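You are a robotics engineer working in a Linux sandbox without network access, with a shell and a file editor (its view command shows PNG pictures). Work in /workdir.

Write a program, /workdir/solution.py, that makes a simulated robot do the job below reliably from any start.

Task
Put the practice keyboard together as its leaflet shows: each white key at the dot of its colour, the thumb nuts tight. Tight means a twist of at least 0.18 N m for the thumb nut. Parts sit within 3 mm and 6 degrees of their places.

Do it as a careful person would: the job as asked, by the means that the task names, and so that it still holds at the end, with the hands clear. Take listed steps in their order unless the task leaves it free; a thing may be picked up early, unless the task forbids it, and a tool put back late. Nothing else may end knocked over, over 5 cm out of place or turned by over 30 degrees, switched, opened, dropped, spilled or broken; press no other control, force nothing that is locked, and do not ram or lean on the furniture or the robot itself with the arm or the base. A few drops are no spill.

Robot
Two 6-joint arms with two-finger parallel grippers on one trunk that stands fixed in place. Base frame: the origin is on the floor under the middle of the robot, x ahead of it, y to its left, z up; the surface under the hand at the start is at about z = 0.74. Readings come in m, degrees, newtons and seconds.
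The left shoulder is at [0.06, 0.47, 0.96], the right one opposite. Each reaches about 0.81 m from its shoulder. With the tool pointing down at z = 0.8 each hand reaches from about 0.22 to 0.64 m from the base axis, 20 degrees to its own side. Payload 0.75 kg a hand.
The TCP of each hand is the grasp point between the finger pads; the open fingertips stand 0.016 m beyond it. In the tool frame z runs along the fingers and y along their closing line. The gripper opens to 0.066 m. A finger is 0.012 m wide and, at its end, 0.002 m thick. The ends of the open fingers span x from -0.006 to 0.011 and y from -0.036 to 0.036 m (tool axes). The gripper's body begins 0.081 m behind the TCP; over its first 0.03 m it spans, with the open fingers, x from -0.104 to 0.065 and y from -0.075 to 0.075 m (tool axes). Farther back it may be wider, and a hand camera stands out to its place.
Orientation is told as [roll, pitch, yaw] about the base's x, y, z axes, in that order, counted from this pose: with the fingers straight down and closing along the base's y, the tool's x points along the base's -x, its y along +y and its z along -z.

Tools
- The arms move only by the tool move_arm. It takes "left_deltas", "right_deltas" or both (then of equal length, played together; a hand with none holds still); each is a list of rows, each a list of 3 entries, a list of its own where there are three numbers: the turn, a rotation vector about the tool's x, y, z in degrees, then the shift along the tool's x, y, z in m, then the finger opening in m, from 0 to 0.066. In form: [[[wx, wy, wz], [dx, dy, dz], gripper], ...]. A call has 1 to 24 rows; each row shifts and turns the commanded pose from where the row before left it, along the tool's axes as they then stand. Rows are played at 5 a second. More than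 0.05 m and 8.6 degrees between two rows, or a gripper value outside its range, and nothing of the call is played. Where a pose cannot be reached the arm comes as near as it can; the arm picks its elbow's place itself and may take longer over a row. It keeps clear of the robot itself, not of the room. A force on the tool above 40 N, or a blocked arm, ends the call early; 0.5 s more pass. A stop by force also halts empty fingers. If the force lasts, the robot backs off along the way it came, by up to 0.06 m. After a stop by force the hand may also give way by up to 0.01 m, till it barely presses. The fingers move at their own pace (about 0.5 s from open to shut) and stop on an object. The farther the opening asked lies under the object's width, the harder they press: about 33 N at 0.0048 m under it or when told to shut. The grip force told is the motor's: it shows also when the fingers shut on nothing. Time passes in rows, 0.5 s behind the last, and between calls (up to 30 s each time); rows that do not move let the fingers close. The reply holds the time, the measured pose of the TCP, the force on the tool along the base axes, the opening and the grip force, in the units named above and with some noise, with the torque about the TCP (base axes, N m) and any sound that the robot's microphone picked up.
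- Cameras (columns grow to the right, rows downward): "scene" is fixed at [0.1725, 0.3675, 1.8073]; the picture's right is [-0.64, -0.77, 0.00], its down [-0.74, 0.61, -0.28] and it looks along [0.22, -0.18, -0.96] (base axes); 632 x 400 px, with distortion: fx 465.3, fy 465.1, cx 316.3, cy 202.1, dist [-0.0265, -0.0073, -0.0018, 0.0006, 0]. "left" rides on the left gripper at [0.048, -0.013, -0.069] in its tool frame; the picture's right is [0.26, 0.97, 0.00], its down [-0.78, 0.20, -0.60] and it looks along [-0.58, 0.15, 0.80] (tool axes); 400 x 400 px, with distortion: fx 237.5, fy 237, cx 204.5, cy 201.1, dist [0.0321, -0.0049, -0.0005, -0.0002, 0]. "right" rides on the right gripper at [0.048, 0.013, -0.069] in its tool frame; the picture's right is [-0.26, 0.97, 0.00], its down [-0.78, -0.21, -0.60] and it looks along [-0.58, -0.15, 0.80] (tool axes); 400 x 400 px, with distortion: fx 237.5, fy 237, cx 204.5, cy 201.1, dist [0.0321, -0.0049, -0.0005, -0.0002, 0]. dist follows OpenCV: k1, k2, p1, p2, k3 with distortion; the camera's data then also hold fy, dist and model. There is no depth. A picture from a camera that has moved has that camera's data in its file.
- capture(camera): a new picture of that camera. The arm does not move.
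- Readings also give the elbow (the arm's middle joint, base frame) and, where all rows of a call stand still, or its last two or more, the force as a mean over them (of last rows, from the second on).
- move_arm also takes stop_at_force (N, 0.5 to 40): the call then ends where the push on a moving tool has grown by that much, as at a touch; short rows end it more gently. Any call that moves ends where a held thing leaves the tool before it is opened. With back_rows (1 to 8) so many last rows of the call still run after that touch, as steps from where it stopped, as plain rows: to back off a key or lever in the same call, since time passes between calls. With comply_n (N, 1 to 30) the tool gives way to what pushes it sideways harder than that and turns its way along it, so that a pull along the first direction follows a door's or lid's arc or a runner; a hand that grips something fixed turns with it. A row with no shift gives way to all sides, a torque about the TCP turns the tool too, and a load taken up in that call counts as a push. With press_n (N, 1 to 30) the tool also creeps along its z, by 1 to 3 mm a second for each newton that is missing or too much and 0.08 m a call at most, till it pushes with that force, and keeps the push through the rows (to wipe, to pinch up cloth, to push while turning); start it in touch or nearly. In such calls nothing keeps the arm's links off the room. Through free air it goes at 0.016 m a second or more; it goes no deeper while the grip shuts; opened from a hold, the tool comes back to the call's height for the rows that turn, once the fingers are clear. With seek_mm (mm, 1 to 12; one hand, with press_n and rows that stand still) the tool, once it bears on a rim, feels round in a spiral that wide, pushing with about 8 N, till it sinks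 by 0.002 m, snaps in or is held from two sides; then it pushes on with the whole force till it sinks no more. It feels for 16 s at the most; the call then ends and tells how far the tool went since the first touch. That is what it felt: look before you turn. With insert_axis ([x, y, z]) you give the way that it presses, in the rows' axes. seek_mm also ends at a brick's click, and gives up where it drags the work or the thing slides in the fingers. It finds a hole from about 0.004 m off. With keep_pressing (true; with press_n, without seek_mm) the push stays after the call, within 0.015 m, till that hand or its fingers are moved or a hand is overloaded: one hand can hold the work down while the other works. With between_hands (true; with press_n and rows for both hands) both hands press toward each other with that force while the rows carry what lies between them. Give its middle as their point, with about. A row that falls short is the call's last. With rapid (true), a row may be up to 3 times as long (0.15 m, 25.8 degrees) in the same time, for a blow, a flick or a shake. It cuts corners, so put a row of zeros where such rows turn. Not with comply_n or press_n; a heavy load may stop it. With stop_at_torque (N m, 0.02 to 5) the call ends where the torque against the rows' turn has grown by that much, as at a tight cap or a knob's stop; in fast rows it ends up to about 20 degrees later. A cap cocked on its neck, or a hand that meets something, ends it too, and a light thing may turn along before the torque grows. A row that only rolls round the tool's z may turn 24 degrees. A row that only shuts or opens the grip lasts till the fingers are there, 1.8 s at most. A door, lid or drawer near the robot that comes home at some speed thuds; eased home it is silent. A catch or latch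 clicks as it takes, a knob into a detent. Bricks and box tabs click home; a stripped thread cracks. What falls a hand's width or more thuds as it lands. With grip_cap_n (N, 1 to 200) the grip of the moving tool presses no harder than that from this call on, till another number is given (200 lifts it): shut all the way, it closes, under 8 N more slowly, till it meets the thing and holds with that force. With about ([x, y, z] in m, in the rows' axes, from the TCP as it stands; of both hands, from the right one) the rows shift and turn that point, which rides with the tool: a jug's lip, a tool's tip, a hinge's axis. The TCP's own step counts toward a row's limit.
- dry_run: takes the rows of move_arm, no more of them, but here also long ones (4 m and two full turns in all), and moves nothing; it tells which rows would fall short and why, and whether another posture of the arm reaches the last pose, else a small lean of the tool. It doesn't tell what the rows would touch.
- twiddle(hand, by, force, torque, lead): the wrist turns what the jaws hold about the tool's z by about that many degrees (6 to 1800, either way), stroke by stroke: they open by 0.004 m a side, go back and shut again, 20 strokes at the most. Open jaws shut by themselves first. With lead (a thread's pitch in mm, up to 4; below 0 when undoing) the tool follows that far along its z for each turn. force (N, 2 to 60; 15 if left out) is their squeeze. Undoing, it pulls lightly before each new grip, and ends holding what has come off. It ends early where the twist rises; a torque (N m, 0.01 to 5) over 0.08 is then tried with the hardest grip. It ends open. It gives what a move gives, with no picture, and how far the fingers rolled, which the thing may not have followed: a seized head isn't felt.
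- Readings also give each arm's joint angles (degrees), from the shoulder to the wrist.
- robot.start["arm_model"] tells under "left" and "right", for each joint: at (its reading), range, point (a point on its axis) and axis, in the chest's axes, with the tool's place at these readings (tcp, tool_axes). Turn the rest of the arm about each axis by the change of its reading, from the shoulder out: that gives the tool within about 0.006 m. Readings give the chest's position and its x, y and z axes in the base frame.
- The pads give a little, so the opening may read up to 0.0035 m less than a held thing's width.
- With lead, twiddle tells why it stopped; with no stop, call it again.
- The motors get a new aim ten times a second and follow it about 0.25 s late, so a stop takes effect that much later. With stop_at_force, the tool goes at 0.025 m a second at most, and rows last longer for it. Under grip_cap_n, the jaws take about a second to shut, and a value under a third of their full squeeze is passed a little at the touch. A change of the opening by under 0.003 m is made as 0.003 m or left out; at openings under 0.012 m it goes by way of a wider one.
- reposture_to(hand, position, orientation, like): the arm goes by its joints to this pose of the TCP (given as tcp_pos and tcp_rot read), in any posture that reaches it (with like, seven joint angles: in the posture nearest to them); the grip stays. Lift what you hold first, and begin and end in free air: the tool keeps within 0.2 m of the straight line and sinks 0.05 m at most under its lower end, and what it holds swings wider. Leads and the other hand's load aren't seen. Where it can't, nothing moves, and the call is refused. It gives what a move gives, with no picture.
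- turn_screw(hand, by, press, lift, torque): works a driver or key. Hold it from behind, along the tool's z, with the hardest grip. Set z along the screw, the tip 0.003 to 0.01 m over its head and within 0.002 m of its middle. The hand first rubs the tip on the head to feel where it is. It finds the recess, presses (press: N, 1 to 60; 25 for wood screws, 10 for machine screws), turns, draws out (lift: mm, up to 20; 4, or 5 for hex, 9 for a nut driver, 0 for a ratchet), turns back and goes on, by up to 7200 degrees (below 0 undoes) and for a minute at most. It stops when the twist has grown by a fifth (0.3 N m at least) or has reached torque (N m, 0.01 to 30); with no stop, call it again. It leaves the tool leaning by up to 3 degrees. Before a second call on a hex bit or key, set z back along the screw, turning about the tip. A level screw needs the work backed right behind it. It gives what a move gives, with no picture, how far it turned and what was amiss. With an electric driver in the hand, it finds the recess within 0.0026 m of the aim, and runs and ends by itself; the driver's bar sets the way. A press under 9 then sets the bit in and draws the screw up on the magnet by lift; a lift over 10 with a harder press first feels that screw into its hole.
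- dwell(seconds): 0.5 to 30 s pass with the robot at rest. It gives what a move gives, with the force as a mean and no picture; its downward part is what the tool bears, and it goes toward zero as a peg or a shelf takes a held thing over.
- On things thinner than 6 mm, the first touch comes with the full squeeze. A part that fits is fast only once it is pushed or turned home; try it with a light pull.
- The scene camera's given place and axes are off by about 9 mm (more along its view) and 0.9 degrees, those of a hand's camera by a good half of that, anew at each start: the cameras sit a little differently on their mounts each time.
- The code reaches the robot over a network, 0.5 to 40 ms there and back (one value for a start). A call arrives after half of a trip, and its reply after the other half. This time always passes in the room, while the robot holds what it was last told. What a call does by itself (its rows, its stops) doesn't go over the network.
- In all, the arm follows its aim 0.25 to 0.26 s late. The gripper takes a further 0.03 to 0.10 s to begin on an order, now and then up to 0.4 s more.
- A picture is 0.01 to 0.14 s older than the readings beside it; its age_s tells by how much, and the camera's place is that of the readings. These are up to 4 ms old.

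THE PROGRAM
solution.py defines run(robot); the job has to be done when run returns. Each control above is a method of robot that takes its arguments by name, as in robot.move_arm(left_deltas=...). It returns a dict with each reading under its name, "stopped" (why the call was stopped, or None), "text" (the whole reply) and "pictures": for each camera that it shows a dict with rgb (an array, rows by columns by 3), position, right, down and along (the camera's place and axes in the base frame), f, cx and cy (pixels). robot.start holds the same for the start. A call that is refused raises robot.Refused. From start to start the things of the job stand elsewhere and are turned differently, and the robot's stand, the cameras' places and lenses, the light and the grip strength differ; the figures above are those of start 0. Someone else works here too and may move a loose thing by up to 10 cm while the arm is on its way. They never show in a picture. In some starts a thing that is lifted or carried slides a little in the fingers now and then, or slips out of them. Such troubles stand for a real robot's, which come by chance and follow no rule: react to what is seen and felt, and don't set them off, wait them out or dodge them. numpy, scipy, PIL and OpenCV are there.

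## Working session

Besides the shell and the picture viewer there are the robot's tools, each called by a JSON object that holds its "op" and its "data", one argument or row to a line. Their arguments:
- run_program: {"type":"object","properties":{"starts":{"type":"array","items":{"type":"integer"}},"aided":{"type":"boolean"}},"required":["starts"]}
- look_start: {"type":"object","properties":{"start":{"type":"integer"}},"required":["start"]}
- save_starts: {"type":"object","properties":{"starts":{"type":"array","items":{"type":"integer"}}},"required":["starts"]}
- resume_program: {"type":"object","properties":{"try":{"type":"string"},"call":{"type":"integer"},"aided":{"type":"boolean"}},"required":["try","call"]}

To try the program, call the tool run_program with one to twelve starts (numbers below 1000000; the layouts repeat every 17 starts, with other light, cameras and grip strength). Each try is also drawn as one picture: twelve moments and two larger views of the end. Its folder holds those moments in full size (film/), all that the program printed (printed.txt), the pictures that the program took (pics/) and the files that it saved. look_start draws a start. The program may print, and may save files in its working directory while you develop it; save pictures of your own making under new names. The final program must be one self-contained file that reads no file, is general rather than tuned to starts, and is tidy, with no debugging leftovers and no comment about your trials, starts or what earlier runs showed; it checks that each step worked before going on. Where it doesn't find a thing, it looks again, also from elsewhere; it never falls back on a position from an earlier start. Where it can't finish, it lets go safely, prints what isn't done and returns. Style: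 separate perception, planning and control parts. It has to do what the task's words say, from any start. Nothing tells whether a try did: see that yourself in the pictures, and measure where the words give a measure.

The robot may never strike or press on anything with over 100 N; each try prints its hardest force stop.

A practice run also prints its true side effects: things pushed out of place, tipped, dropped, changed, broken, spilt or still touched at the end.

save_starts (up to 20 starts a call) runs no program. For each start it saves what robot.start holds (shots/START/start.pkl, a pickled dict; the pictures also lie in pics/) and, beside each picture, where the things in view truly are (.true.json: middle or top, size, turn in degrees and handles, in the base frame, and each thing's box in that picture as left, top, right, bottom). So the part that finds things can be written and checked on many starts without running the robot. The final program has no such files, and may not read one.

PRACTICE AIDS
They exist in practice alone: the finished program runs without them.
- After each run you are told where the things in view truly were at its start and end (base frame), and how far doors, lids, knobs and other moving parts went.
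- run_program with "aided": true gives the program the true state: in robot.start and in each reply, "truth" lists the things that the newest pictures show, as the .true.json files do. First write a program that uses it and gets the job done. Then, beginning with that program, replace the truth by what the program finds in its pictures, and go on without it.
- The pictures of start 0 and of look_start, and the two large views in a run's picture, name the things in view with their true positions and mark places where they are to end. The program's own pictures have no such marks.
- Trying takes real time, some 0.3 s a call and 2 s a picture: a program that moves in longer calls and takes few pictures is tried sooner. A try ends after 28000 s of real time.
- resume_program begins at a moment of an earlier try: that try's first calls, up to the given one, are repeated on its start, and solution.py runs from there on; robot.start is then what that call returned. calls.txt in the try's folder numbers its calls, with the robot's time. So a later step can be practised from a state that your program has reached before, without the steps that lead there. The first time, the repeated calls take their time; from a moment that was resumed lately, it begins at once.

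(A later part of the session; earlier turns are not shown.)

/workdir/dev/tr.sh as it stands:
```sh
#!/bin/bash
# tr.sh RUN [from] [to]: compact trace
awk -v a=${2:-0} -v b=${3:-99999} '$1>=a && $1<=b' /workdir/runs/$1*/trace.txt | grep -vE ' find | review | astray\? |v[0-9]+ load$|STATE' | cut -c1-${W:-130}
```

```bash
cd /workdir; cat src/85_screw.py; cat src/90_run.py; cat dev/f.sh
```

```text
class Screwing:
    """Runs a thumb nut down its stud stroke by stroke, and tightens it."""

    # Twists in N m: one that a running nut doesn't take, and one that is over 0.18 beyond the doubt of a reading.
    STIFF, TIGHT = 0.12, 0.22
    BACKLASH = 2 * DEG

    def __init__(self, lookout, nut, step):
        self.lookout, self.bench, self.nut, self.step = lookout, lookout.bench, nut, step
        self.plan = best_stroke(lookout.arms, self.bench, step)
        if not self.plan:
            raise Trouble("no hand can turn the nut")
        self.arm, self.angle, self.running = self.plan.arm, self.plan.first, []
        trace("SCREW", self.arm.side, brief(self.plan.grasp.tool), round(self.plan.first / DEG), round(self.plan.last / DEG))

    @property
    def gap(self):
        """How high the nut was last seen over the rail."""
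        return (inverse(self.bench.bed.pose @ self.step.seat) @ self.nut.pose)[2, 3]

    @property
    def turns_left(self):
        """How many more turns the nut needs at least. A leaning hand feels false twists, so the turns are counted."""
        return THREAD_LENGTH / THREAD_PITCH - self.bench.turns[id(self.step)]

    def count(self, angle):
        self.bench.turns[id(self.step)] += angle / (2 * np.pi)

    def at(self, angle, lift=0.0):
        return self.bench.bed.pose @ self.step.seat @ shift(z=self.gap + lift) @ turn_z(angle) @ self.plan.grasp.tool

    def turn(self, to, gripping):
        """Takes the hand round the stud."""
        angles = np.linspace(self.angle, to, int(abs(to - self.angle) / (8.1 * DEG)) + 2)[1:]
        self.angle, self.arm.opening = to, 0 if gripping else self.plan.grasp.width + 14
        if not self.arm.steer([self.at(angle, -0.7 * gripping) for angle in angles], gripping):
            raise Trouble("the hand does not get round the nut")

    def drive(self, by):
        """Turns the nut clockwise. Returns the twist on it: what is read beyond the wrist's own friction there."""
        start = self.angle
        self.turn(max(start - by, self.plan.last), gripping=True)
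        if abs(self.arm.width - self.plan.grasp.width) > 4:
            raise Trouble("the fingers have lost the nut")
        self.count(start - self.angle)
        reading = self.arm.twist / -self.plan.grasp.tool[2, 2]
        friction = [0.05] + [read for angle, read in self.running if abs(angle - self.angle) < 40 * DEG]
        twist = reading - np.median(friction) if self.turns_left < 1 else 0.0
        if twist < self.STIFF and by > 10 * DEG:
            self.running.append((self.angle, reading))
        trace("  turn", round(by / DEG), round(twist, 2), round(reading, 2), round(self.arm.width, 1), self.arm.miss(self.at(self.angle)).round(1))
        return twist

    def stroke(self, stiff):
        """Grips the nut, turns it as far as the arm goes or till it holds, and goes back. Returns the greatest twist.

        Pads that slip round a tight nut catch on its ribs, so a stiff nut is felt in short steps from rib to rib.
        """
        twists, steps_left = [], 8
        while steps_left and self.angle > self.plan.last + 3 * DEG:
            feeling = bool(twists) and (stiff or max(twists) > self.STIFF)
            twists.append(self.drive((4.3 if feeling else 22 if stiff else 37) * DEG))
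            steps_left -= feeling
            if feeling and np.linalg.norm(self.arm.miss(self.at(self.angle))[:2]) > 3.5:
                break
        self.count(-self.BACKLASH)
        self.turn(self.plan.first, gripping=False)
        return max(twists)

    def tighten(self):
        """Returns once the nut is down and has twice held against enough twist."""
        arm, held, idle, twist = self.arm, [], 0.0, 0.0
        arm.opening = self.plan.grasp.width + 14
        self.lookout.send(arm, above(arm.kinematics, self.at(self.angle), 28))
        self.lookout.sight_nut(arm, self.nut)
        mark = self.gap
        while len(held) < 2 or self.turns_left > -0.05 or self.gap > 0.7 * THREAD_LENGTH:
            if idle > 3:
                raise Trouble("the nut does not go down tight")
            if not (arm.near(self.at(self.angle), 1.8) or arm.settle(self.at(self.angle), 1.8)):
                raise Trouble("the fingers do not get down to the nut")
            twist = self.stroke(stiff=twist > self.STIFF)
            if twist > self.TIGHT:
                held.append(twist)
            elif twist < self.STIFF:
                held = []
            self.lookout.sight_nut(arm, self.nut, felt=True)
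            idle += (self.plan.first - self.plan.last) / (2 * np.pi)
            if self.gap < mark - THREAD_PITCH / 3:
                mark, idle = self.gap, 0.0
            trace("stroke", round(twist, 2), "gap", round(self.gap, 2), round(self.turns_left, 2))
        print(f"A nut holds against {max(held):.2f} N m, and is seen {abs(self.gap):.1f} mm from its place.")
        arm.lift(40)


# ======================================================================
# The job
# ======================================================================

class Assembly:
    """Goes through the leaflet's steps, and sorts out what goes wrong on the way."""

    MOST_MOVES = {"fit": 14, "tighten": 12}

    def __init__(self, robot):
        self.arms, self.bench = [Arm(robot, side) for side in ("left", "right")], Bench()
        self.lookout = Lookout(self.arms, self.bench)
        self.fitter = Fitter(self.lookout)
        self.hitches = (Trouble, robot.Refused, cv2.error, ValueError)
        self.move, self.failed_takes, self.unseated = None, [], []

    def left_to_do(self):
        """The tasks that are still open, in their order: (verb, step)."""
        bench = self.bench
        slack_nuts = [step for part, step in bench.step_of.items() if part.kind == "nut" and part not in bench.tight]
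        empty_seats = [step for step in STEPS if not bench.fitted_by(step)]
        return [("tighten", step) for step in slack_nuts] + [("fit", step) for step in empty_seats]

    def attempt(self, action, *arguments):
        """Returns whether an action went through."""
        try:
            action(*arguments)
            return True
        except self.hitches as hitch:
            print(f"Hitch: {hitch}.")
            trace("HITCH", action.__name__, hitch)
            return False

    def fit(self, step):
        """Makes one move toward fitting a step's part: to its seat, to a better place, upright, or clear of another."""
        arms, bench, fitter = self.arms, self.bench, self.fitter
        for part in bench.named(step.name):
            if in_seat(part, bench.bed.pose @ step.seat):
                bench.take_as_fitted(part, step)
                return
        move, onward = next_moves(arms, bench, step)
        if not move or sum(np.linalg.norm(place - move.part.middle) < 15 for place in self.failed_takes) > 1:
            self.loosen([move.part] if move else bench.named(step.name))
            return
        trace("STEP", step.name, move.part.name, move.arm.side, move.final, bool(onward), round(move.cost, 1), brief(move.grasp.tool))
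        self.move = move
        self.failed_takes.append(move.part.middle)
        fitter.take(move)
        self.failed_takes = []
        if onward:
            fitter.hand_over(move, onward)
        if not move.final:
            fitter.put_down(onward or move)
            if move.part.kind == "nut":
                self.lookout.check_place(move.part.middle)
            return
        (fitter.start_nut if step.name == "nut" else fitter.seat)(move, step)
        bench.take_as_fitted(move.part, step)

    def loosen(self, parts):
        """Pushes one of some parts that can't be taken as they lie."""
        self.move, self.failed_takes = shoving_move(self.arms, self.bench, parts), []
        if not self.move:
            raise Trouble("no hand can get at the next part")
        trace("SHOVE", self.move.part.name, self.move.arm.side, brief(self.move.start), brief(self.move.goal))
        self.fitter.shove(self.move)

    def tighten(self, step):
        nut = self.bench.fitted_by(step)
        Screwing(self.lookout, nut, step).tighten()
        self.bench.tight.append(nut)

    def check_bed(self):
        """Finds the bed again, and takes back the last step if its part isn't where it was put."""
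        bench, lookout = self.bench, self.lookout
        lookout.check_bed()
        for part in bench.fitted[-1:]:
            if part not in bench.tight and part in astray([lookout.overview], bench):
                bench.take_as_loose(part)
                lookout.check_place(part.middle)

    def check_seats(self):
        """Takes back the step of a part that has been knocked out of its seat before the rail has come over it."""
        bench, lookout = self.bench, self.lookout
        if bench.named("rail") and not bench.missing() and (part := lookout.knocked_out()):
            print(f"Hitch: the {part.name} has left its seat.")
            trace("HITCH", "knocked out", part.name)
            bench.take_as_loose(part)
            lookout.check_place(part.middle)
            lookout.find_missing()

    def unload(self, arm):
        if arm.holding:
            self.fitter.put_down(unloading_move(arm, self.bench))

    def recover(self, step):
        """Frees the hands after a hitch, and finds out how things stand."""
        for arm in self.arms:
            self.attempt(self.fitter.back_off, arm)
        self.attempt(self.check_bed)
        for arm in self.arms:
            if not self.attempt(self.unload, arm):
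                self.attempt(self.fitter.back_off, arm)
        if self.move:
            self.move.arm.mishaps[id(self.move.grasp)] += 1
        for part in [self.move.part] if self.move else self.bench.named(step.name)[-1:]:
            self.attempt(self.lookout.check_place, part.middle)
        self.attempt(self.lookout.find_missing)

    def work(self):
        """Works through the tasks. A nut that won't go tight is passed over; a part that won't fit ends the work."""
        moves = collections.Counter()
        self.attempt(self.lookout.find_missing)
        while tasks := [(verb, step) for verb, step in self.left_to_do()
                        if moves[verb, id(step)] <= self.MOST_MOVES[verb]]:
            (verb, step), self.move = tasks[0], None
            moves[verb, id(step)] += 1
            if moves["fit", id(step)] > self.MOST_MOVES["fit"]:
                return
            action = self.fit if verb == "fit" else self.tighten
            if any(arm.held for arm in self.arms) or not self.attempt(action, step):
                self.recover(step)
            self.attempt(self.check_seats)

    def inspect(self):
        """A last look at the keyboard, from well above it."""
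        self.lookout.check_bed()
        self.unseated = astray([self.lookout.overview], self.bench)

    def clear_hands(self):
        for arm in self.arms:
            self.attempt(self.unload, arm)
            self.attempt(self.lookout.park, arm)

    def report(self):
        tasks = [f"seat the {part.name}" for part in self.unseated]
        tasks += [f"{verb} the {step.name}" for verb, step in self.left_to_do()]
        print(f"Not done: {', '.join(tasks)}." if tasks else "The keyboard is put together, and both nuts are tight.")


def run(robot):
    job = Assembly(robot)
    if job.attempt(job.lookout.survey) or job.attempt(job.lookout.survey):
        job.work()
        job.attempt(job.inspect)
    job.clear_hands()
    job.report()
#!/bin/bash
# f.sh RUN_startS from to [extra exclude regex]: short trace
W=${W:-105} /workdir/dev/tr.sh $1 $2 $3 | grep -vE "check_place|find_missing| load [a-z]| bed 0|   step${4:+|$4}"; echo ...
```

```bash
cd /workdir; cat src/80_skills.py
```

```text
# ======================================================================
# Control: taking, setting down and fitting parts
# ======================================================================

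class Lowering:
    """Brings the part in one hand down over its pins, first one pin and then the other."""

    def __init__(self, lookout, arm, step, goal):
        self.lookout, self.bench, self.arm, self.part = lookout, lookout.bench, arm, arm.held
        self.seat = inverse(self.bench.bed.pose) @ goal
        self.seat[2, 3] = step.seat[2, 3]
        camera = apply(self.seat @ inverse(arm.hold), arm.kinematics.mount[:3, 3])
        self.pins = np.array(sorted(step.pins, key=lambda pin: (-pin[2], np.linalg.norm(pin - camera))))
        self.span = self.pins[-1] - self.pins[0]
        self.radii = iter((1.0, 1.4, 1.9, 1.4, 2.4, 1.9))
        self.first_depth = 5.0 if self.part.kind in ("key", "sharp") else 7.0
        # Where both pins are equally high, the part is tilted so that it meets the second one later.
        rise = max(0.0, 1.2 * self.first_depth + self.span[2])
        self.tilt = np.cross(self.span, UP) * rise / max(self.span @ self.span, 1)

    def over(self, height, aside=(0, 0), swing=0.0, tilted=1.0):
        """The tool pose that holds the first hole at a height over its pin, shifted aside or swung about the pin."""
        pivot = shift(*self.pins[0, :2], self.seat[2, 3])
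        turn = pivot @ turn_z(swing) @ from_twist(np.r_[0, 0, 0, tilted * self.tilt]) @ inverse(pivot)
        return self.bench.bed.pose @ shift(*aside, height - self.seat[2, 3]) @ turn @ self.seat @ inverse(self.arm.hold)

    @property
    def holes(self):
        """Where the lower ends of the part's holes were last seen, in the bed's frame."""
        holes = self.pins * (1, 1, 0) + UP * self.seat[2, 3]
        return apply(inverse(self.bench.bed.pose) @ self.part.pose @ inverse(self.seat), holes)

    @property
    def height(self):
        return self.holes[0, 2]

    def depths(self):
        """Looks, and returns how deep each pin is in its hole; zero or less where it isn't in."""
        self.lookout.sight_bed(self.arm)
        offsets = self.pins - self.holes
        trace("  holes", (-offsets).round(1).tolist(), self.arm.reply[self.arm.side + "_ft_force"])
        return offsets[:, 2] * (np.linalg.norm(offsets[:, :2], axis=1) < 4)

    def approach(self):
        arm, top = self.arm, self.pins[0, 2]
        self.lookout.send(arm, above(arm.kinematics, self.over(top), 38))
        self.lookout.sight_bed(arm, first=True)

    def feel_for_hole(self, height, radii):
        """Circles the part on the pin that holds it up, and makes up for the arm giving way sideways as it presses."""
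        aside = np.zeros(2)
        for radius in radii:
            miss = self.arm.miss(self.over(height))
            trace("    step", miss.round(1), radius, self.arm.reply[self.arm.side + "_ft_force"])
            if miss[2] > -0.4 * self.first_depth:
                return
            aside = np.clip(aside + 0.8 * miss[:2], -4, 4)
            self.arm.steer([shift(*aside) @ self.over(height, radius * way) for _, way in circling(11)], True)

    def meet_first_pin(self):
        arm, top = self.arm, self.pins[0, 2]
        for radius in self.radii:
            arm.glide(self.over(top + 5 + 1.5 * arm.scatter))
            self.depths()
            way_there = [blend(arm.tool, self.over(top + 1), share) for share in np.linspace(0.25, 1, 6)]
            arm.steer(way_there + [self.over(top - depth) for depth in np.arange(self.first_depth + 1)], True)
            self.feel_for_hole(top - self.first_depth, (radius, radius + 0.7))
            if self.depths()[0] > 0.47 * self.first_depth:
                return
        raise Trouble(f"the {self.part.name} does not find its pin")

    def slide(self, end, tilted=1.0):
        """Takes the part along its pins to a height, in short steps, and jiggles it past the step in a stud."""
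        arm, height, binds = self.arm, self.height, 0
        while height != end:
            height = max(end, height - 9, SHANK_TOP - 6 if height > SHANK_TOP - 3 else end)
            arm.glide(self.over(height, tilted=tilted), 3, touching=True)
            if arm.held_up(self.over(height, tilted=tilted)):
                if self.part.kind not in ("cheek", "rail"):
                    return
                binds += 1
                self.depths()
                if binds > 8:
                    raise Trouble(f"the {self.part.name} binds on its pin")
                height = self.height
                self.jiggle(height, tilted, binds)
                self.depths()

    def jiggle(self, height, tilted, attempt):
        """Rubs the part to and fro over whatever holds it up, with a growing push; each time in another way."""
        swing = (-0.5, 0, 0.5)[attempt % 3] * DEG
        self.arm.steer([self.over(height - 4 * share, (1.8 + 1.5 * share) * sway, swing * (share < 0.9), tilted)
                        for share, sway in crisscross(23, attempt)], True)

    def meet_second_pin(self, lowest):
        arm, (first, second) = self.arm, self.pins[:, 2]
        start, end = min(first - self.first_depth + 0.5, second + 3), max(lowest, second - 9)
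        clear_of_neighbour = 0.6 * DEG * (self.part.kind == "key")
        for radius in (0.7, 1.4, 2.2, 3.0) + (4.0,) * (self.part.kind == "rail"):
            if abs(self.height - start) > 2.5:
                self.slide(start)
            reach = radius / np.linalg.norm(self.span[:2]) + 0.15 * DEG
            swings = [(share, clear_of_neighbour * share + reach * sway[1]) for share, sway in wiggle(22)]
            arm.steer([self.over(start + (end - start) * share, (0, 0), swing, 1 - share)
                       for share, swing in swings], True)
            if self.depths().min() > 2.6:
                return
        raise Trouble(f"the {self.part.name} does not go down")

    def lowest(self):
        """The lowest height to which the hand can take the part and still open."""
        heights = self.seat[2, 3] + np.arange(0.5, 17)
        rooms = [hand_room(self.over(height, tilted=0), self.arm.width + 5, self.bench.apart_from(self.part))
                 for height in heights]
        return max([heights[0]] + [height + 1 for height, clear in zip(heights, rooms) if clear < 0.7])


class Fitter:
    """The hands' skills."""

    def __init__(self, lookout):
        self.lookout, self.bench = lookout, lookout.bench

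    def widest_opening(self, tool, width, part):
        """The opening that leaves the fingers most room between a part and its neighbours."""
        def leeway(gap):
            outside = hand_room(tool, width + 2 * gap, others, lambda points: self.bench.floor(points) - 5)
            return min(gap, outside)

        others = self.bench.apart_from(part)
        return width + 2 * max((9, 7, 5, 4, 3), key=leeway)

    def close_on(self, move, tool, wider=0.0):
        """Shuts the fingers, which are about at a tool pose, on a part. Returns by how much they missed that pose."""
        arm = move.arm
        arm.grip(0)
        trace("gripped", arm.width, arm.miss(tool).round(1), arm.reply[arm.side + "_gripper_force"])
        if not (-18 if move.part.on_edge else -4.5) < arm.width - move.grasp.width < 6 + wider:
            raise Trouble(f"the fingers did not close on the {move.part.name}")
        missed = from_twist(to_twist(inverse(arm.tool) @ tool) * (1, 0, 1, 0, 1, 0))
        arm.held, arm.hold, arm.errand = move.part, missed @ inverse(move.grasp.tool), move
        return missed

    def lift_load(self, arm, height, step=12.0):
        """Lifts a held part, off the bed in short, circling steps. One that sticks there is put back and let go."""
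        part, start, up = arm.held, arm.tool, 0
        outline = apply(start @ arm.hold, part.shape.edge_point[::3])
        while up < STUD_TOP and room(outline + UP * up, [self.bench.bed]) < 2:
            tools = [shift(*0.6 * sway, up + 8 * share) @ start for share, sway in circling(5)]
            if not arm.steer(tools, True):
                break
            trace("  lifting", arm.miss(tools[-1]).round(1), arm.reply[arm.side + "_ft_force"])
            if arm.miss(tools[-1])[2] > 8 + 2 * arm.scatter:
                arm.glide(start, 4, touching=True)
                self.let_go(arm)
                raise Trouble(f"the {part.name} sticks on its pins")
            up += 8
        arm.lift(height - up, step)

    def take(self, move):
        """Picks a loose part up."""
        arm, part, grasp = move.arm, move.part, move.grasp
        part.pose = min((part.pose @ turn for turn in symmetries(part.name)),
                        key=lambda like: np.abs(like - move.start).sum())
        grip = inverse(part.pose) @ move.start @ grasp.tool
        near, others, arm.opening = backed_off(part.pose @ grip, 36), self.bench.apart_from(part), WIDE_OPEN
        height = next((up for up in (14, 28, 42) if hand_room(shift(z=up) @ near, WIDE_OPEN, others) > 5), 56)
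        self.lookout.send(arm, above(arm.kinematics, near, height))
        if not self.lookout.sight_part(arm, part):
            raise Trouble(f"the {part.name} is not where it was")
        tool = part.pose @ grip
        wider = 10 * np.abs(grip - grasp.tool)[:3, 1].max()
        arm.grip(self.widest_opening(tool, grasp.width + wider, part))
        if not (arm.glide(backed_off(tool, 26)) and arm.settle(tool, 1.7, 6)):
            raise Trouble(f"the fingers do not get down to the {part.name}")
        missed = self.close_on(move, tool, wider)
        if part.on_edge:
            arm.lift(45)
            return
        holds = [missed @ blend(inverse(grasp.tool), inverse(grip), share) for share in (1, 0.5)]
        if not self.lookout.fit_load(arm, arm.picture(), holds):
            arm.held = None
            raise Trouble(f"the {part.name} is not where it was")
        self.lift_load(arm, 45)
        self.lookout.sight_load(arm, holds)

    def hand_over(self, offer, onward):
        """Passes the held part to the other hand."""
        giver, taker, part = offer.arm, onward.arm, offer.part
        self.lookout.send(giver, giver.kinematics.joints(offer.goal @ inverse(giver.hold)))
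        self.lookout.sight_load(giver)
        taker.opening = WIDE_OPEN
        near = taker.kinematics.joints(part.pose @ onward.grasp.tool @ shift(z=-55))
        if near is None or not taker.travel(near, part.middle[2] + 20):
            raise Trouble(f"the {taker.side} hand does not get to the {part.name}")
        self.lookout.sight_offer(taker, giver)
        tool = part.pose @ onward.grasp.tool
        taker.opening = onward.grasp.width + 20
        if not (taker.settle(tool @ shift(z=-26), 3) and taker.settle(tool, 1.7)):
            raise Trouble(f"the {taker.side} hand does not get to the {part.name}")
        self.close_on(onward._replace(start=onward.goal), tool)
        giver.held = None
        giver.grip(offer.grasp.width + 20)
        giver.glide(giver.tool @ shift(z=-60))

    def let_go(self, arm):
        """Opens the fingers just enough, and takes the hand up."""
        part, arm.held = arm.held, None
        part.pose = arm.tool @ arm.hold
        arm.grip(self.widest_opening(arm.tool, arm.width, part))
        arm.glide(shift(z=22) @ arm.tool, 6)
        arm.lift(25)
        arm.grip(WIDE_OPEN)

    def put_down(self, move):
        """Lays the held part down."""
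        arm, part = move.arm, move.part
        self.lookout.send(arm, above(arm.kinematics, move.goal @ move.grasp.tool, 45))
        seen = self.lookout.fit_load(arm, arm.picture())
        tool = move.goal @ inverse(arm.hold)
        clear = hand_room(tool, arm.width, self.bench.apart_from(part), self.bench.floor)
        if seen and arm.solve(tool) is not None and clear > -3:
            arm.descend(tool, 7)
        else:
            arm.descend(move.goal @ move.grasp.tool, 35)
        self.let_go(arm)
        rest, level = lying(part.shape, quarter_turns(move.goal)), Part(part.name, move.goal).lowest
        place = shift(*part.middle[:2], level) @ turn_z(heading(part.pose))
        part.pose = place @ shift(*-apply(rest, part.shape.middle)[:2]) @ rest

    def shove(self, move):
        """Pushes a loose part along with the shut fingers, but not against anything that holds it."""
        arm, tool = move.arm, move.start @ move.grasp.tool
        arm.opening = 0
        self.lookout.send(arm, above(arm.kinematics, tool, 40))
        arm.descend(tool, 21)
        for share in np.linspace(0.2, 1, 5):
            if arm.near(tool, 4, 1.5):
                tool = blend(move.start, move.goal, share) @ move.grasp.tool
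                arm.glide(tool, 4, touching=True)
        arm.lift(45)
        self.lookout.check_place(move.part.middle)

    def press(self, arm, part, tool, rise):
        """Pushes a part that stands `rise` too high down with the shut fingers, at the place where they held it."""
        tip = apply(inverse(part.pose) @ tool, (PAD_MIDDLE, 0, FINGER[0, 0]))
        top = 60 - min(part.shape.cast(np.array([tip[0], 0, 60]), -UP[None])[0][0], 60)
        tool = shift(z=top - tip[2]) @ tool
        arm.opening = 0
        self.lookout.send(arm, above(arm.kinematics, tool, 25))
        arm.glide(shift(z=6) @ tool)
        for depth in np.arange(-2, rise + 2, 4):
            arm.steer([shift(*0.8 * sway, -depth - 4 * share) @ tool for share, sway in circling(8)], True)
            if arm.miss(shift(z=-depth - 4) @ tool)[2] < -7:
                break
        arm.lift(45)
        arm.grip(WIDE_OPEN)

    def seat(self, move, step):
        """Lowers the held part on to its pins, lets it go and sees that it is home."""
        arm, part = move.arm, move.part
        lowering = Lowering(self.lookout, arm, step, move.goal)
        lowering.approach()
        lowering.meet_first_pin()
        lowering.meet_second_pin(lowering.lowest())
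        lowering.slide(lowering.lowest(), tilted=0)
        tool = lowering.over(lowering.lowest(), tilted=0)
        trace("release", lowering.lowest() - step.seat[2, 3], arm.miss(tool).round(1))
        self.let_go(arm)
        for presses_left in (2, 1, 0):
            off = self.lookout.sight_seated(arm, part, lowering.seat)
            if off < (2.0 if presses_left else 2.8):
                return
            if off > 20 or not presses_left:
                raise Trouble(f"the {part.name} is not in its seat")
            self.press(arm, part, tool, off)

    def start_nut(self, move, step):
        """Slips the held nut over its stud, down to the start of the thread, and lets it go."""
        lowering = Lowering(self.lookout, move.arm, step, move.goal)
        lowering.approach()
        depth = 0.0
        while depth < 6:
            lowering.meet_first_pin()
            lowering.slide(step.seat[2, 3] + THREAD_LENGTH)
            depth = lowering.depths()[0]
        self.let_go(move.arm)
        self.bench.turns[id(step)] = 0.0

    def back_off(self, arm):
        """Takes a hand up from whatever it was doing, with its part if it still has one."""
        if arm.held and not arm.holding:
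            arm.held.pose = arm.tool @ arm.hold
            self.bench.loose = [part for part in self.bench.loose if part is not arm.held]
            arm.held = None
        if not arm.held and arm.opening < arm.width + 1 < WIDE_OPEN:
            arm.grip(arm.width + 8)
        height = np.clip(self.bench.level + HIGH_ENOUGH + 30 - arm.tool[2, 3], 0, 75)
        if arm.held:
            self.lift_load(arm, height, 6)
        else:
            arm.lift(height, 6)
```

```bash
cd /workdir; W=125 dev/f.sh 048_start737 770 1000 | cut -c1-130 | head -190
```

```text
771 1375s v257 part nut 0.82
776 1382s gripped 25.0 [ 0.  -1.3  0.4] 23.1
781 1386s   nudge (0, 0) 0.79 [-0.1 -0.2]
781 1386s   nudge (0, 7) 0.61 [-1.8 10.1]
781 1386s   nudge (0, -7) 0.76 [-0.1 -3.3]
781 1386s   nudge (0, 13) 0.66 [-0.9 13.2]
781 1386s   nudge (0, -13) 0.59 [  0.5 -13.5]
781 1386s   nudge (5, 3) 0.52 [4.9 1.6]
781 1386s   nudge (-5, -3) 0.77 [-2.3 -1.7]
781 1386s   nudge (5, -3) 0.51 [ 4.8 -1.5]
781 1386s   nudge (-5, 3) 0.78 [-2.3  1. ]
781 1386s   nudge (9, 6) 0.38 [8.2 5.3]
781 1386s   nudge (-9, -6) 0.37 [-8.9 -5.3]
783 1392s   holes [[-0.6, -2.3, 4.6]] [-6.1, -6.0, 1.5]
785 1396s   holes [[-0.7, 0.7, -7.0]] [2.3, 3.5, 3.8]
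787 1398s   holes [[-1.1, 1.1, -10.8]] [-6.7, -6.7, 1.2]
791 1404s SCREW right (1.9 0.0 18.8 | 180.0 30.0 0.0) 296 152
793 1409s   nudge (0, 0) 0.78 [ 0.6 -0.4]
793 1409s   nudge (0, 7) 0.5 [-1.4  7.6]
793 1409s   nudge (0, -7) 0.76 [ 0.4 -3.3]
793 1409s   nudge (0, 13) 0.52 [ 0.2 12.5]
793 1409s   nudge (0, -13) 0.51 [  1.1 -13.8]
793 1409s   nudge (5, 3) 0.75 [3.1 1.2]
793 1409s   nudge (-5, -3) 0.75 [-2.1 -1.9]
793 1409s   nudge (5, -3) 0.76 [ 3.  -1.4]
793 1409s   nudge (-5, 3) 0.74 [-1.9  0.8]
793 1409s   nudge (9, 6) 0.43 [6.9 7.9]
793 1409s   nudge (-9, -6) 0.5 [-9.6 -2.8]
793 1409s v268 nut 0.81 all 0.79 (50.2 -97.9 75.8 | -0.0 -0.0 0.0)
795 1418s HITCH tighten the fingers do not get down to the nut
801 1430s v269 check_bed True (447.8 51.7 751.5 | 0.0 -0.0 1.3)
801 1430s SCREW right (1.9 0.0 18.8 | 180.0 30.0 0.0) 296 152
804 1441s   nudge (0, 0) 0.75 [0.9 0.8]
804 1441s   nudge (0, 7) 0.72 [1.1 3.8]
804 1441s   nudge (0, -7) 0.48 [ 1.  -6.7]
804 1441s   nudge (0, 13) 0.49 [-0.3 13.7]
804 1441s   nudge (0, -13) 0.51 [  1.3 -12.6]
804 1441s   nudge (5, 3) 0.73 [3.5 2.3]
804 1441s   nudge (-5, -3) 0.57 [-5.  0.]
804 1441s   nudge (5, -3) 0.74 [ 3.3 -0.2]
804 1441s   nudge (-5, 3) 0.63 [-2.8  2.2]
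804 1441s   nudge (9, 6) 0.51 [8.3 4.7]
804 1441s   nudge (-9, -6) 0.4 [-8.8 -5.9]
804 1441s v270 nut 0.69 all 0.75 (50.2 -97.9 75.9 | -0.1 -0.1 0.0)
806 1452s   turn 37 0.0 -0.0 24.7 [ 1.5 -0.8  1.1]
807 1454s   turn 37 0.0 -0.06 24.7 [ 2.  -0.9  1.3]
808 1455s   turn 37 0.0 -0.02 24.7 [ 1.9 -1.4  1.1]
809 1458s   turn 37 0.0 0.08 24.7 [ 1.4 -1.7  1.3]
812 1466s   nudge (0, 0) 0.71 [0.2 0.1]
812 1466s   nudge (0, 7) 0.63 [0.2 3.9]
812 1466s   nudge (0, -7) 0.46 [ 0.6 -6.2]
812 1466s   nudge (0, 13) 0.49 [-0.8 13.3]
812 1466s   nudge (0, -13) 0.44 [  1.3 -13.1]
812 1466s   nudge (5, 3) 0.67 [3.  1.6]
812 1466s   nudge (-5, -3) 0.57 [-4.5 -0.2]
812 1466s   nudge (5, -3) 0.68 [ 2.9 -1. ]
812 1466s   nudge (-5, 3) 0.57 [-3.3  2.4]
812 1466s   nudge (9, 6) 0.46 [8.9 3.6]
812 1466s   nudge (-9, -6) 0.4 [-8.4 -5.5]
812 1466s v271 nut 0.55 all 0.69 (50.2 -98.1 75.3 | -0.0 -0.0 0.0)
812 1466s stroke 0.0 gap 6.8 5.61
813 1475s   turn 37 0.0 -0.01 24.4 [1.8 1.3 0.6]
814 1477s   turn 37 0.0 -0.09 24.4 [3.4 0.6 0.5]
815 1478s   turn 37 0.0 -0.08 24.4 [ 3.8 -1.2  0.8]
816 1481s   turn 37 0.0 0.03 24.4 [ 3.6 -2.7  0.5]
819 1489s   nudge (0, 0) 0.71 [0.2 0.2]
819 1489s   nudge (0, 7) 0.58 [0.1 4.8]
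819 1489s   nudge (0, -7) 0.6 [-0.1 -3.6]
819 1489s   nudge (0, 13) 0.49 [-0.7 13.4]
819 1489s   nudge (0, -13) 0.44 [  1.1 -12.6]
819 1489s   nudge (5, 3) 0.67 [3.  1.7]
819 1489s   nudge (-5, -3) 0.59 [-3.7 -0.8]
819 1489s   nudge (5, -3) 0.68 [ 2.8 -0.9]
819 1489s   nudge (-5, 3) 0.58 [-3.5  2.4]
819 1489s   nudge (9, 6) 0.44 [8.8 4.9]
819 1489s   nudge (-9, -6) 0.41 [-8.8 -5.3]
819 1489s v272 nut 0.63 all 0.69 (50.3 -98.0 74.9 | -0.1 -0.0 0.0)
819 1489s stroke 0.0 gap 6.45 5.21
820 1498s   turn 37 0.0 0.07 24.7 [ 1.2  0.2 -0. ]
821 1500s   turn 37 0.0 -0.07 24.7 [ 2.2 -0.4  0.1]
822 1502s   turn 37 0.0 -0.04 24.7 [ 2.  -1.1 -0. ]
823 1504s   turn 37 0.0 0.02 24.7 [ 2.  -2.1  0. ]
826 1513s   nudge (0, 0) 0.7 [0.2 0.2]
826 1513s   nudge (0, 7) 0.57 [0.2 4.1]
826 1513s   nudge (0, -7) 0.49 [ 0.3 -5.6]
826 1513s   nudge (0, 13) 0.5 [-0.8 13.2]
826 1513s   nudge (0, -13) 0.44 [  1.3 -13.1]
826 1513s   nudge (5, 3) 0.68 [3.1 1.5]
826 1513s   nudge (-5, -3) 0.56 [-4.8 -0.5]
826 1513s   nudge (5, -3) 0.68 [ 2.9 -1.1]
826 1513s   nudge (-5, 3) 0.54 [-3.9  2.6]
826 1513s   nudge (9, 6) 0.44 [8.8 4. ]
826 1513s   nudge (-9, -6) 0.4 [-8.6 -5.6]
826 1513s v273 nut 0.62 all 0.69 (50.1 -98.0 74.6 | -0.1 -0.0 0.0)
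826 1513s stroke 0.0 gap 6.07 4.82
827 1522s   turn 37 0.0 -0.02 25.0 [1.6 0.5 0.6]
828 1524s   turn 37 0.0 -0.09 25.0 [ 2.5 -0.1  0.9]
829 1526s   turn 37 0.0 -0.05 25.0 [ 2.7 -1.2  0.7]
830 1528s   turn 37 0.0 0.1 25.0 [ 2.4 -2.1  0.7]
833 1537s   nudge (0, 0) 0.71 [0.1 0.1]
833 1537s   nudge (0, 7) 0.61 [0.2 4.1]
833 1537s   nudge (0, -7) 0.45 [ 0.7 -5.9]
833 1537s   nudge (0, 13) 0.48 [-0.7 13.7]
833 1537s   nudge (0, -13) 0.44 [  1.1 -13. ]
833 1537s   nudge (5, 3) 0.68 [3.1 1.6]
833 1537s   nudge (-5, -3) 0.57 [-4.5 -0.7]
833 1537s   nudge (5, -3) 0.69 [ 2.8 -1.1]
833 1537s   nudge (-5, 3) 0.57 [-3.6  2.5]
833 1537s   nudge (9, 6) 0.43 [8.8 4.9]
833 1537s   nudge (-9, -6) 0.4 [-8.8 -5.5]
833 1537s v274 nut 0.62 all 0.69 (50.2 -98.0 74.4 | -0.1 -0.0 0.0)
833 1537s stroke 0.0 gap 5.87 4.42
835 1547s   turn 37 0.0 -0.04 25.0 [1.4 0.6 0.8]
836 1549s   turn 37 0.0 -0.08 25.2 [2.1 0.  0.9]
837 1550s   turn 37 0.0 -0.07 25.2 [ 2.4 -0.7  0.7]
838 1553s   turn 37 0.0 0.14 25.0 [ 2.1 -1.4  0.7]
841 1562s   nudge (0, 0) 0.72 [ 0.2 -0.2]
841 1562s   nudge (0, 7) 0.56 [0.2 5.2]
841 1562s   nudge (0, -7) 0.51 [ 0.2 -5.6]
841 1562s   nudge (0, 13) 0.48 [-0.7 13.2]
841 1562s   nudge (0, -13) 0.44 [  1.2 -13.1]
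841 1562s   nudge (5, 3) 0.67 [3.1 1.2]
841 1562s   nudge (-5, -3) 0.54 [-5.2 -0.6]
841 1562s   nudge (5, -3) 0.69 [ 2.9 -1.4]
841 1562s   nudge (-5, 3) 0.53 [-4.   2.2]
841 1562s   nudge (9, 6) 0.42 [8.3 4.8]
841 1562s   nudge (-9, -6) 0.43 [-8.7 -4.8]
841 1562s v275 nut 0.60 all 0.71 (50.1 -98.0 73.9 | -0.1 -0.0 0.0)
841 1562s stroke 0.0 gap 5.45 4.03
842 1571s   turn 37 0.0 0.01 24.7 [ 2.  -0.3  0.9]
843 1573s   turn 37 0.0 -0.08 24.7 [ 2.  -1.1  0.7]
844 1575s   turn 37 0.0 -0.05 24.7 [ 2.  -1.8  0.8]
845 1578s   turn 37 0.0 0.09 24.4 [ 2.1 -1.8  0.7]
848 1586s   nudge (0, 0) 0.72 [-0.2  0.2]
848 1586s   nudge (0, 7) 0.6 [-0.  4.]
848 1586s   nudge (0, -7) 0.49 [ 0.2 -5.8]
848 1586s   nudge (0, 13) 0.49 [-1.  13.5]
848 1586s   nudge (0, -13) 0.44 [  0.8 -12.9]
848 1586s   nudge (5, 3) 0.66 [2.8 1.6]
848 1586s   nudge (-5, -3) 0.58 [-4.1 -0.9]
848 1586s   nudge (5, -3) 0.68 [ 2.6 -1. ]
848 1586s   nudge (-5, 3) 0.59 [-3.2  2.3]
848 1586s   nudge (9, 6) 0.42 [8.2 4.8]
848 1586s   nudge (-9, -6) 0.41 [-8.7 -5.1]
848 1586s v276 nut 0.65 all 0.71 (50.4 -98.0 73.4 | -0.1 -0.0 0.0)
848 1586s stroke 0.0 gap 4.9 3.63
849 1595s   turn 37 0.0 -0.03 24.4 [1.6 1.  2. ]
850 1597s   turn 37 0.0 -0.08 24.4 [2.7 0.3 2.1]
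851 1599s   turn 37 0.0 -0.15 24.4 [ 3.  -1.1  2.2]
852 1602s   turn 37 0.0 0.07 24.4 [ 2.7 -2.3  2. ]
855 1610s   nudge (0, 0) 0.7 [0.2 0. ]
855 1610s   nudge (0, 7) 0.58 [0.2 4.6]
855 1610s   nudge (0, -7) 0.5 [ 0.4 -5.7]
855 1610s   nudge (0, 13) 0.48 [-0.6 13.5]
855 1610s   nudge (0, -13) 0.44 [  1.3 -13.3]
855 1610s   nudge (5, 3) 0.67 [2.9 1.4]
855 1610s   nudge (-5, -3) 0.56 [-4.6 -0.8]
855 1610s   nudge (5, -3) 0.68 [ 2.9 -1.2]
855 1610s   nudge (-5, 3) 0.54 [-4.   2.2]
855 1610s   nudge (9, 6) 0.43 [8.5 4.7]
855 1610s   nudge (-9, -6) 0.4 [-8.5 -5.4]
855 1610s v277 nut 0.62 all 0.68 (50.4 -98.0 73.2 | -0.1 -0.0 0.0)
855 1610s stroke 0.0 gap 4.72 3.24
856 1620s   turn 37 0.0 0.01 24.7 [1.2 1.  0.5]
857 1621s   turn 37 0.0 -0.05 24.7 [2.4 0.3 0.8]
858 1623s   turn 37 0.0 -0.01 24.7 [ 2.8 -0.8  0.7]
859 1626s   turn 37 0.0 0.07 24.7 [ 2.6 -1.7  0.7]
862 1635s   nudge (0, 0) 0.71 [ 0.1 -0.1]
862 1635s   nudge (0, 7) 0.55 [0.1 5.5]
862 1635s   nudge (0, -7) 0.68 [-0.  -3.6]
862 1635s   nudge (0, 13) 0.5 [-0.8 13.2]
862 1635s   nudge (0, -13) 0.44 [  1.3 -12.9]
862 1635s   nudge (5, 3) 0.64 [3.1 1.5]
862 1635s   nudge (-5, -3) 0.59 [-4.  -1.1]
862 1635s   nudge (5, -3) 0.67 [ 2.9 -1.3]
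862 1635s   nudge (-5, 3) 0.56 [-3.9  2. ]
862 1635s   nudge (9, 6) 0.41 [7.4 5.7]
862 1635s   nudge (-9, -6) 0.43 [-8.9 -4.8]
862 1635s v278 nut 0.59 all 0.68 (50.5 -98.0 72.8 | -0.1 -0.0 0.0)
862 1635s stroke 0.0 gap 4.31 2.84
863 1644s   turn 37 0.0 -0.02 25.0 [1.3 1.4 0.3]
864 1645s   turn 37 0.0 -0.03 25.0 [2.4 0.6 0.3]
865 1647s   turn 37 0.0 -0.03 25.0 [ 2.7 -1.   0.6]
866 1650s   turn 37 0.0 0.05 25.0 [ 2.4 -2.2  0.5]
869 1658s   nudge (0, 0) 0.72 [ 0.1 -0.1]
869 1658s   nudge (0, 7) 0.57 [0.4 4.7]
869 1658s   nudge (0, -7) 0.46 [ 0.9 -6.1]
869 1658s   nudge (0, 13) 0.5 [-0.7 13.3]
869 1658s   nudge (0, -13) 0.43 [  1.2 -12.9]
869 1658s   nudge (5, 3) 0.67 [3.  1.4]
```

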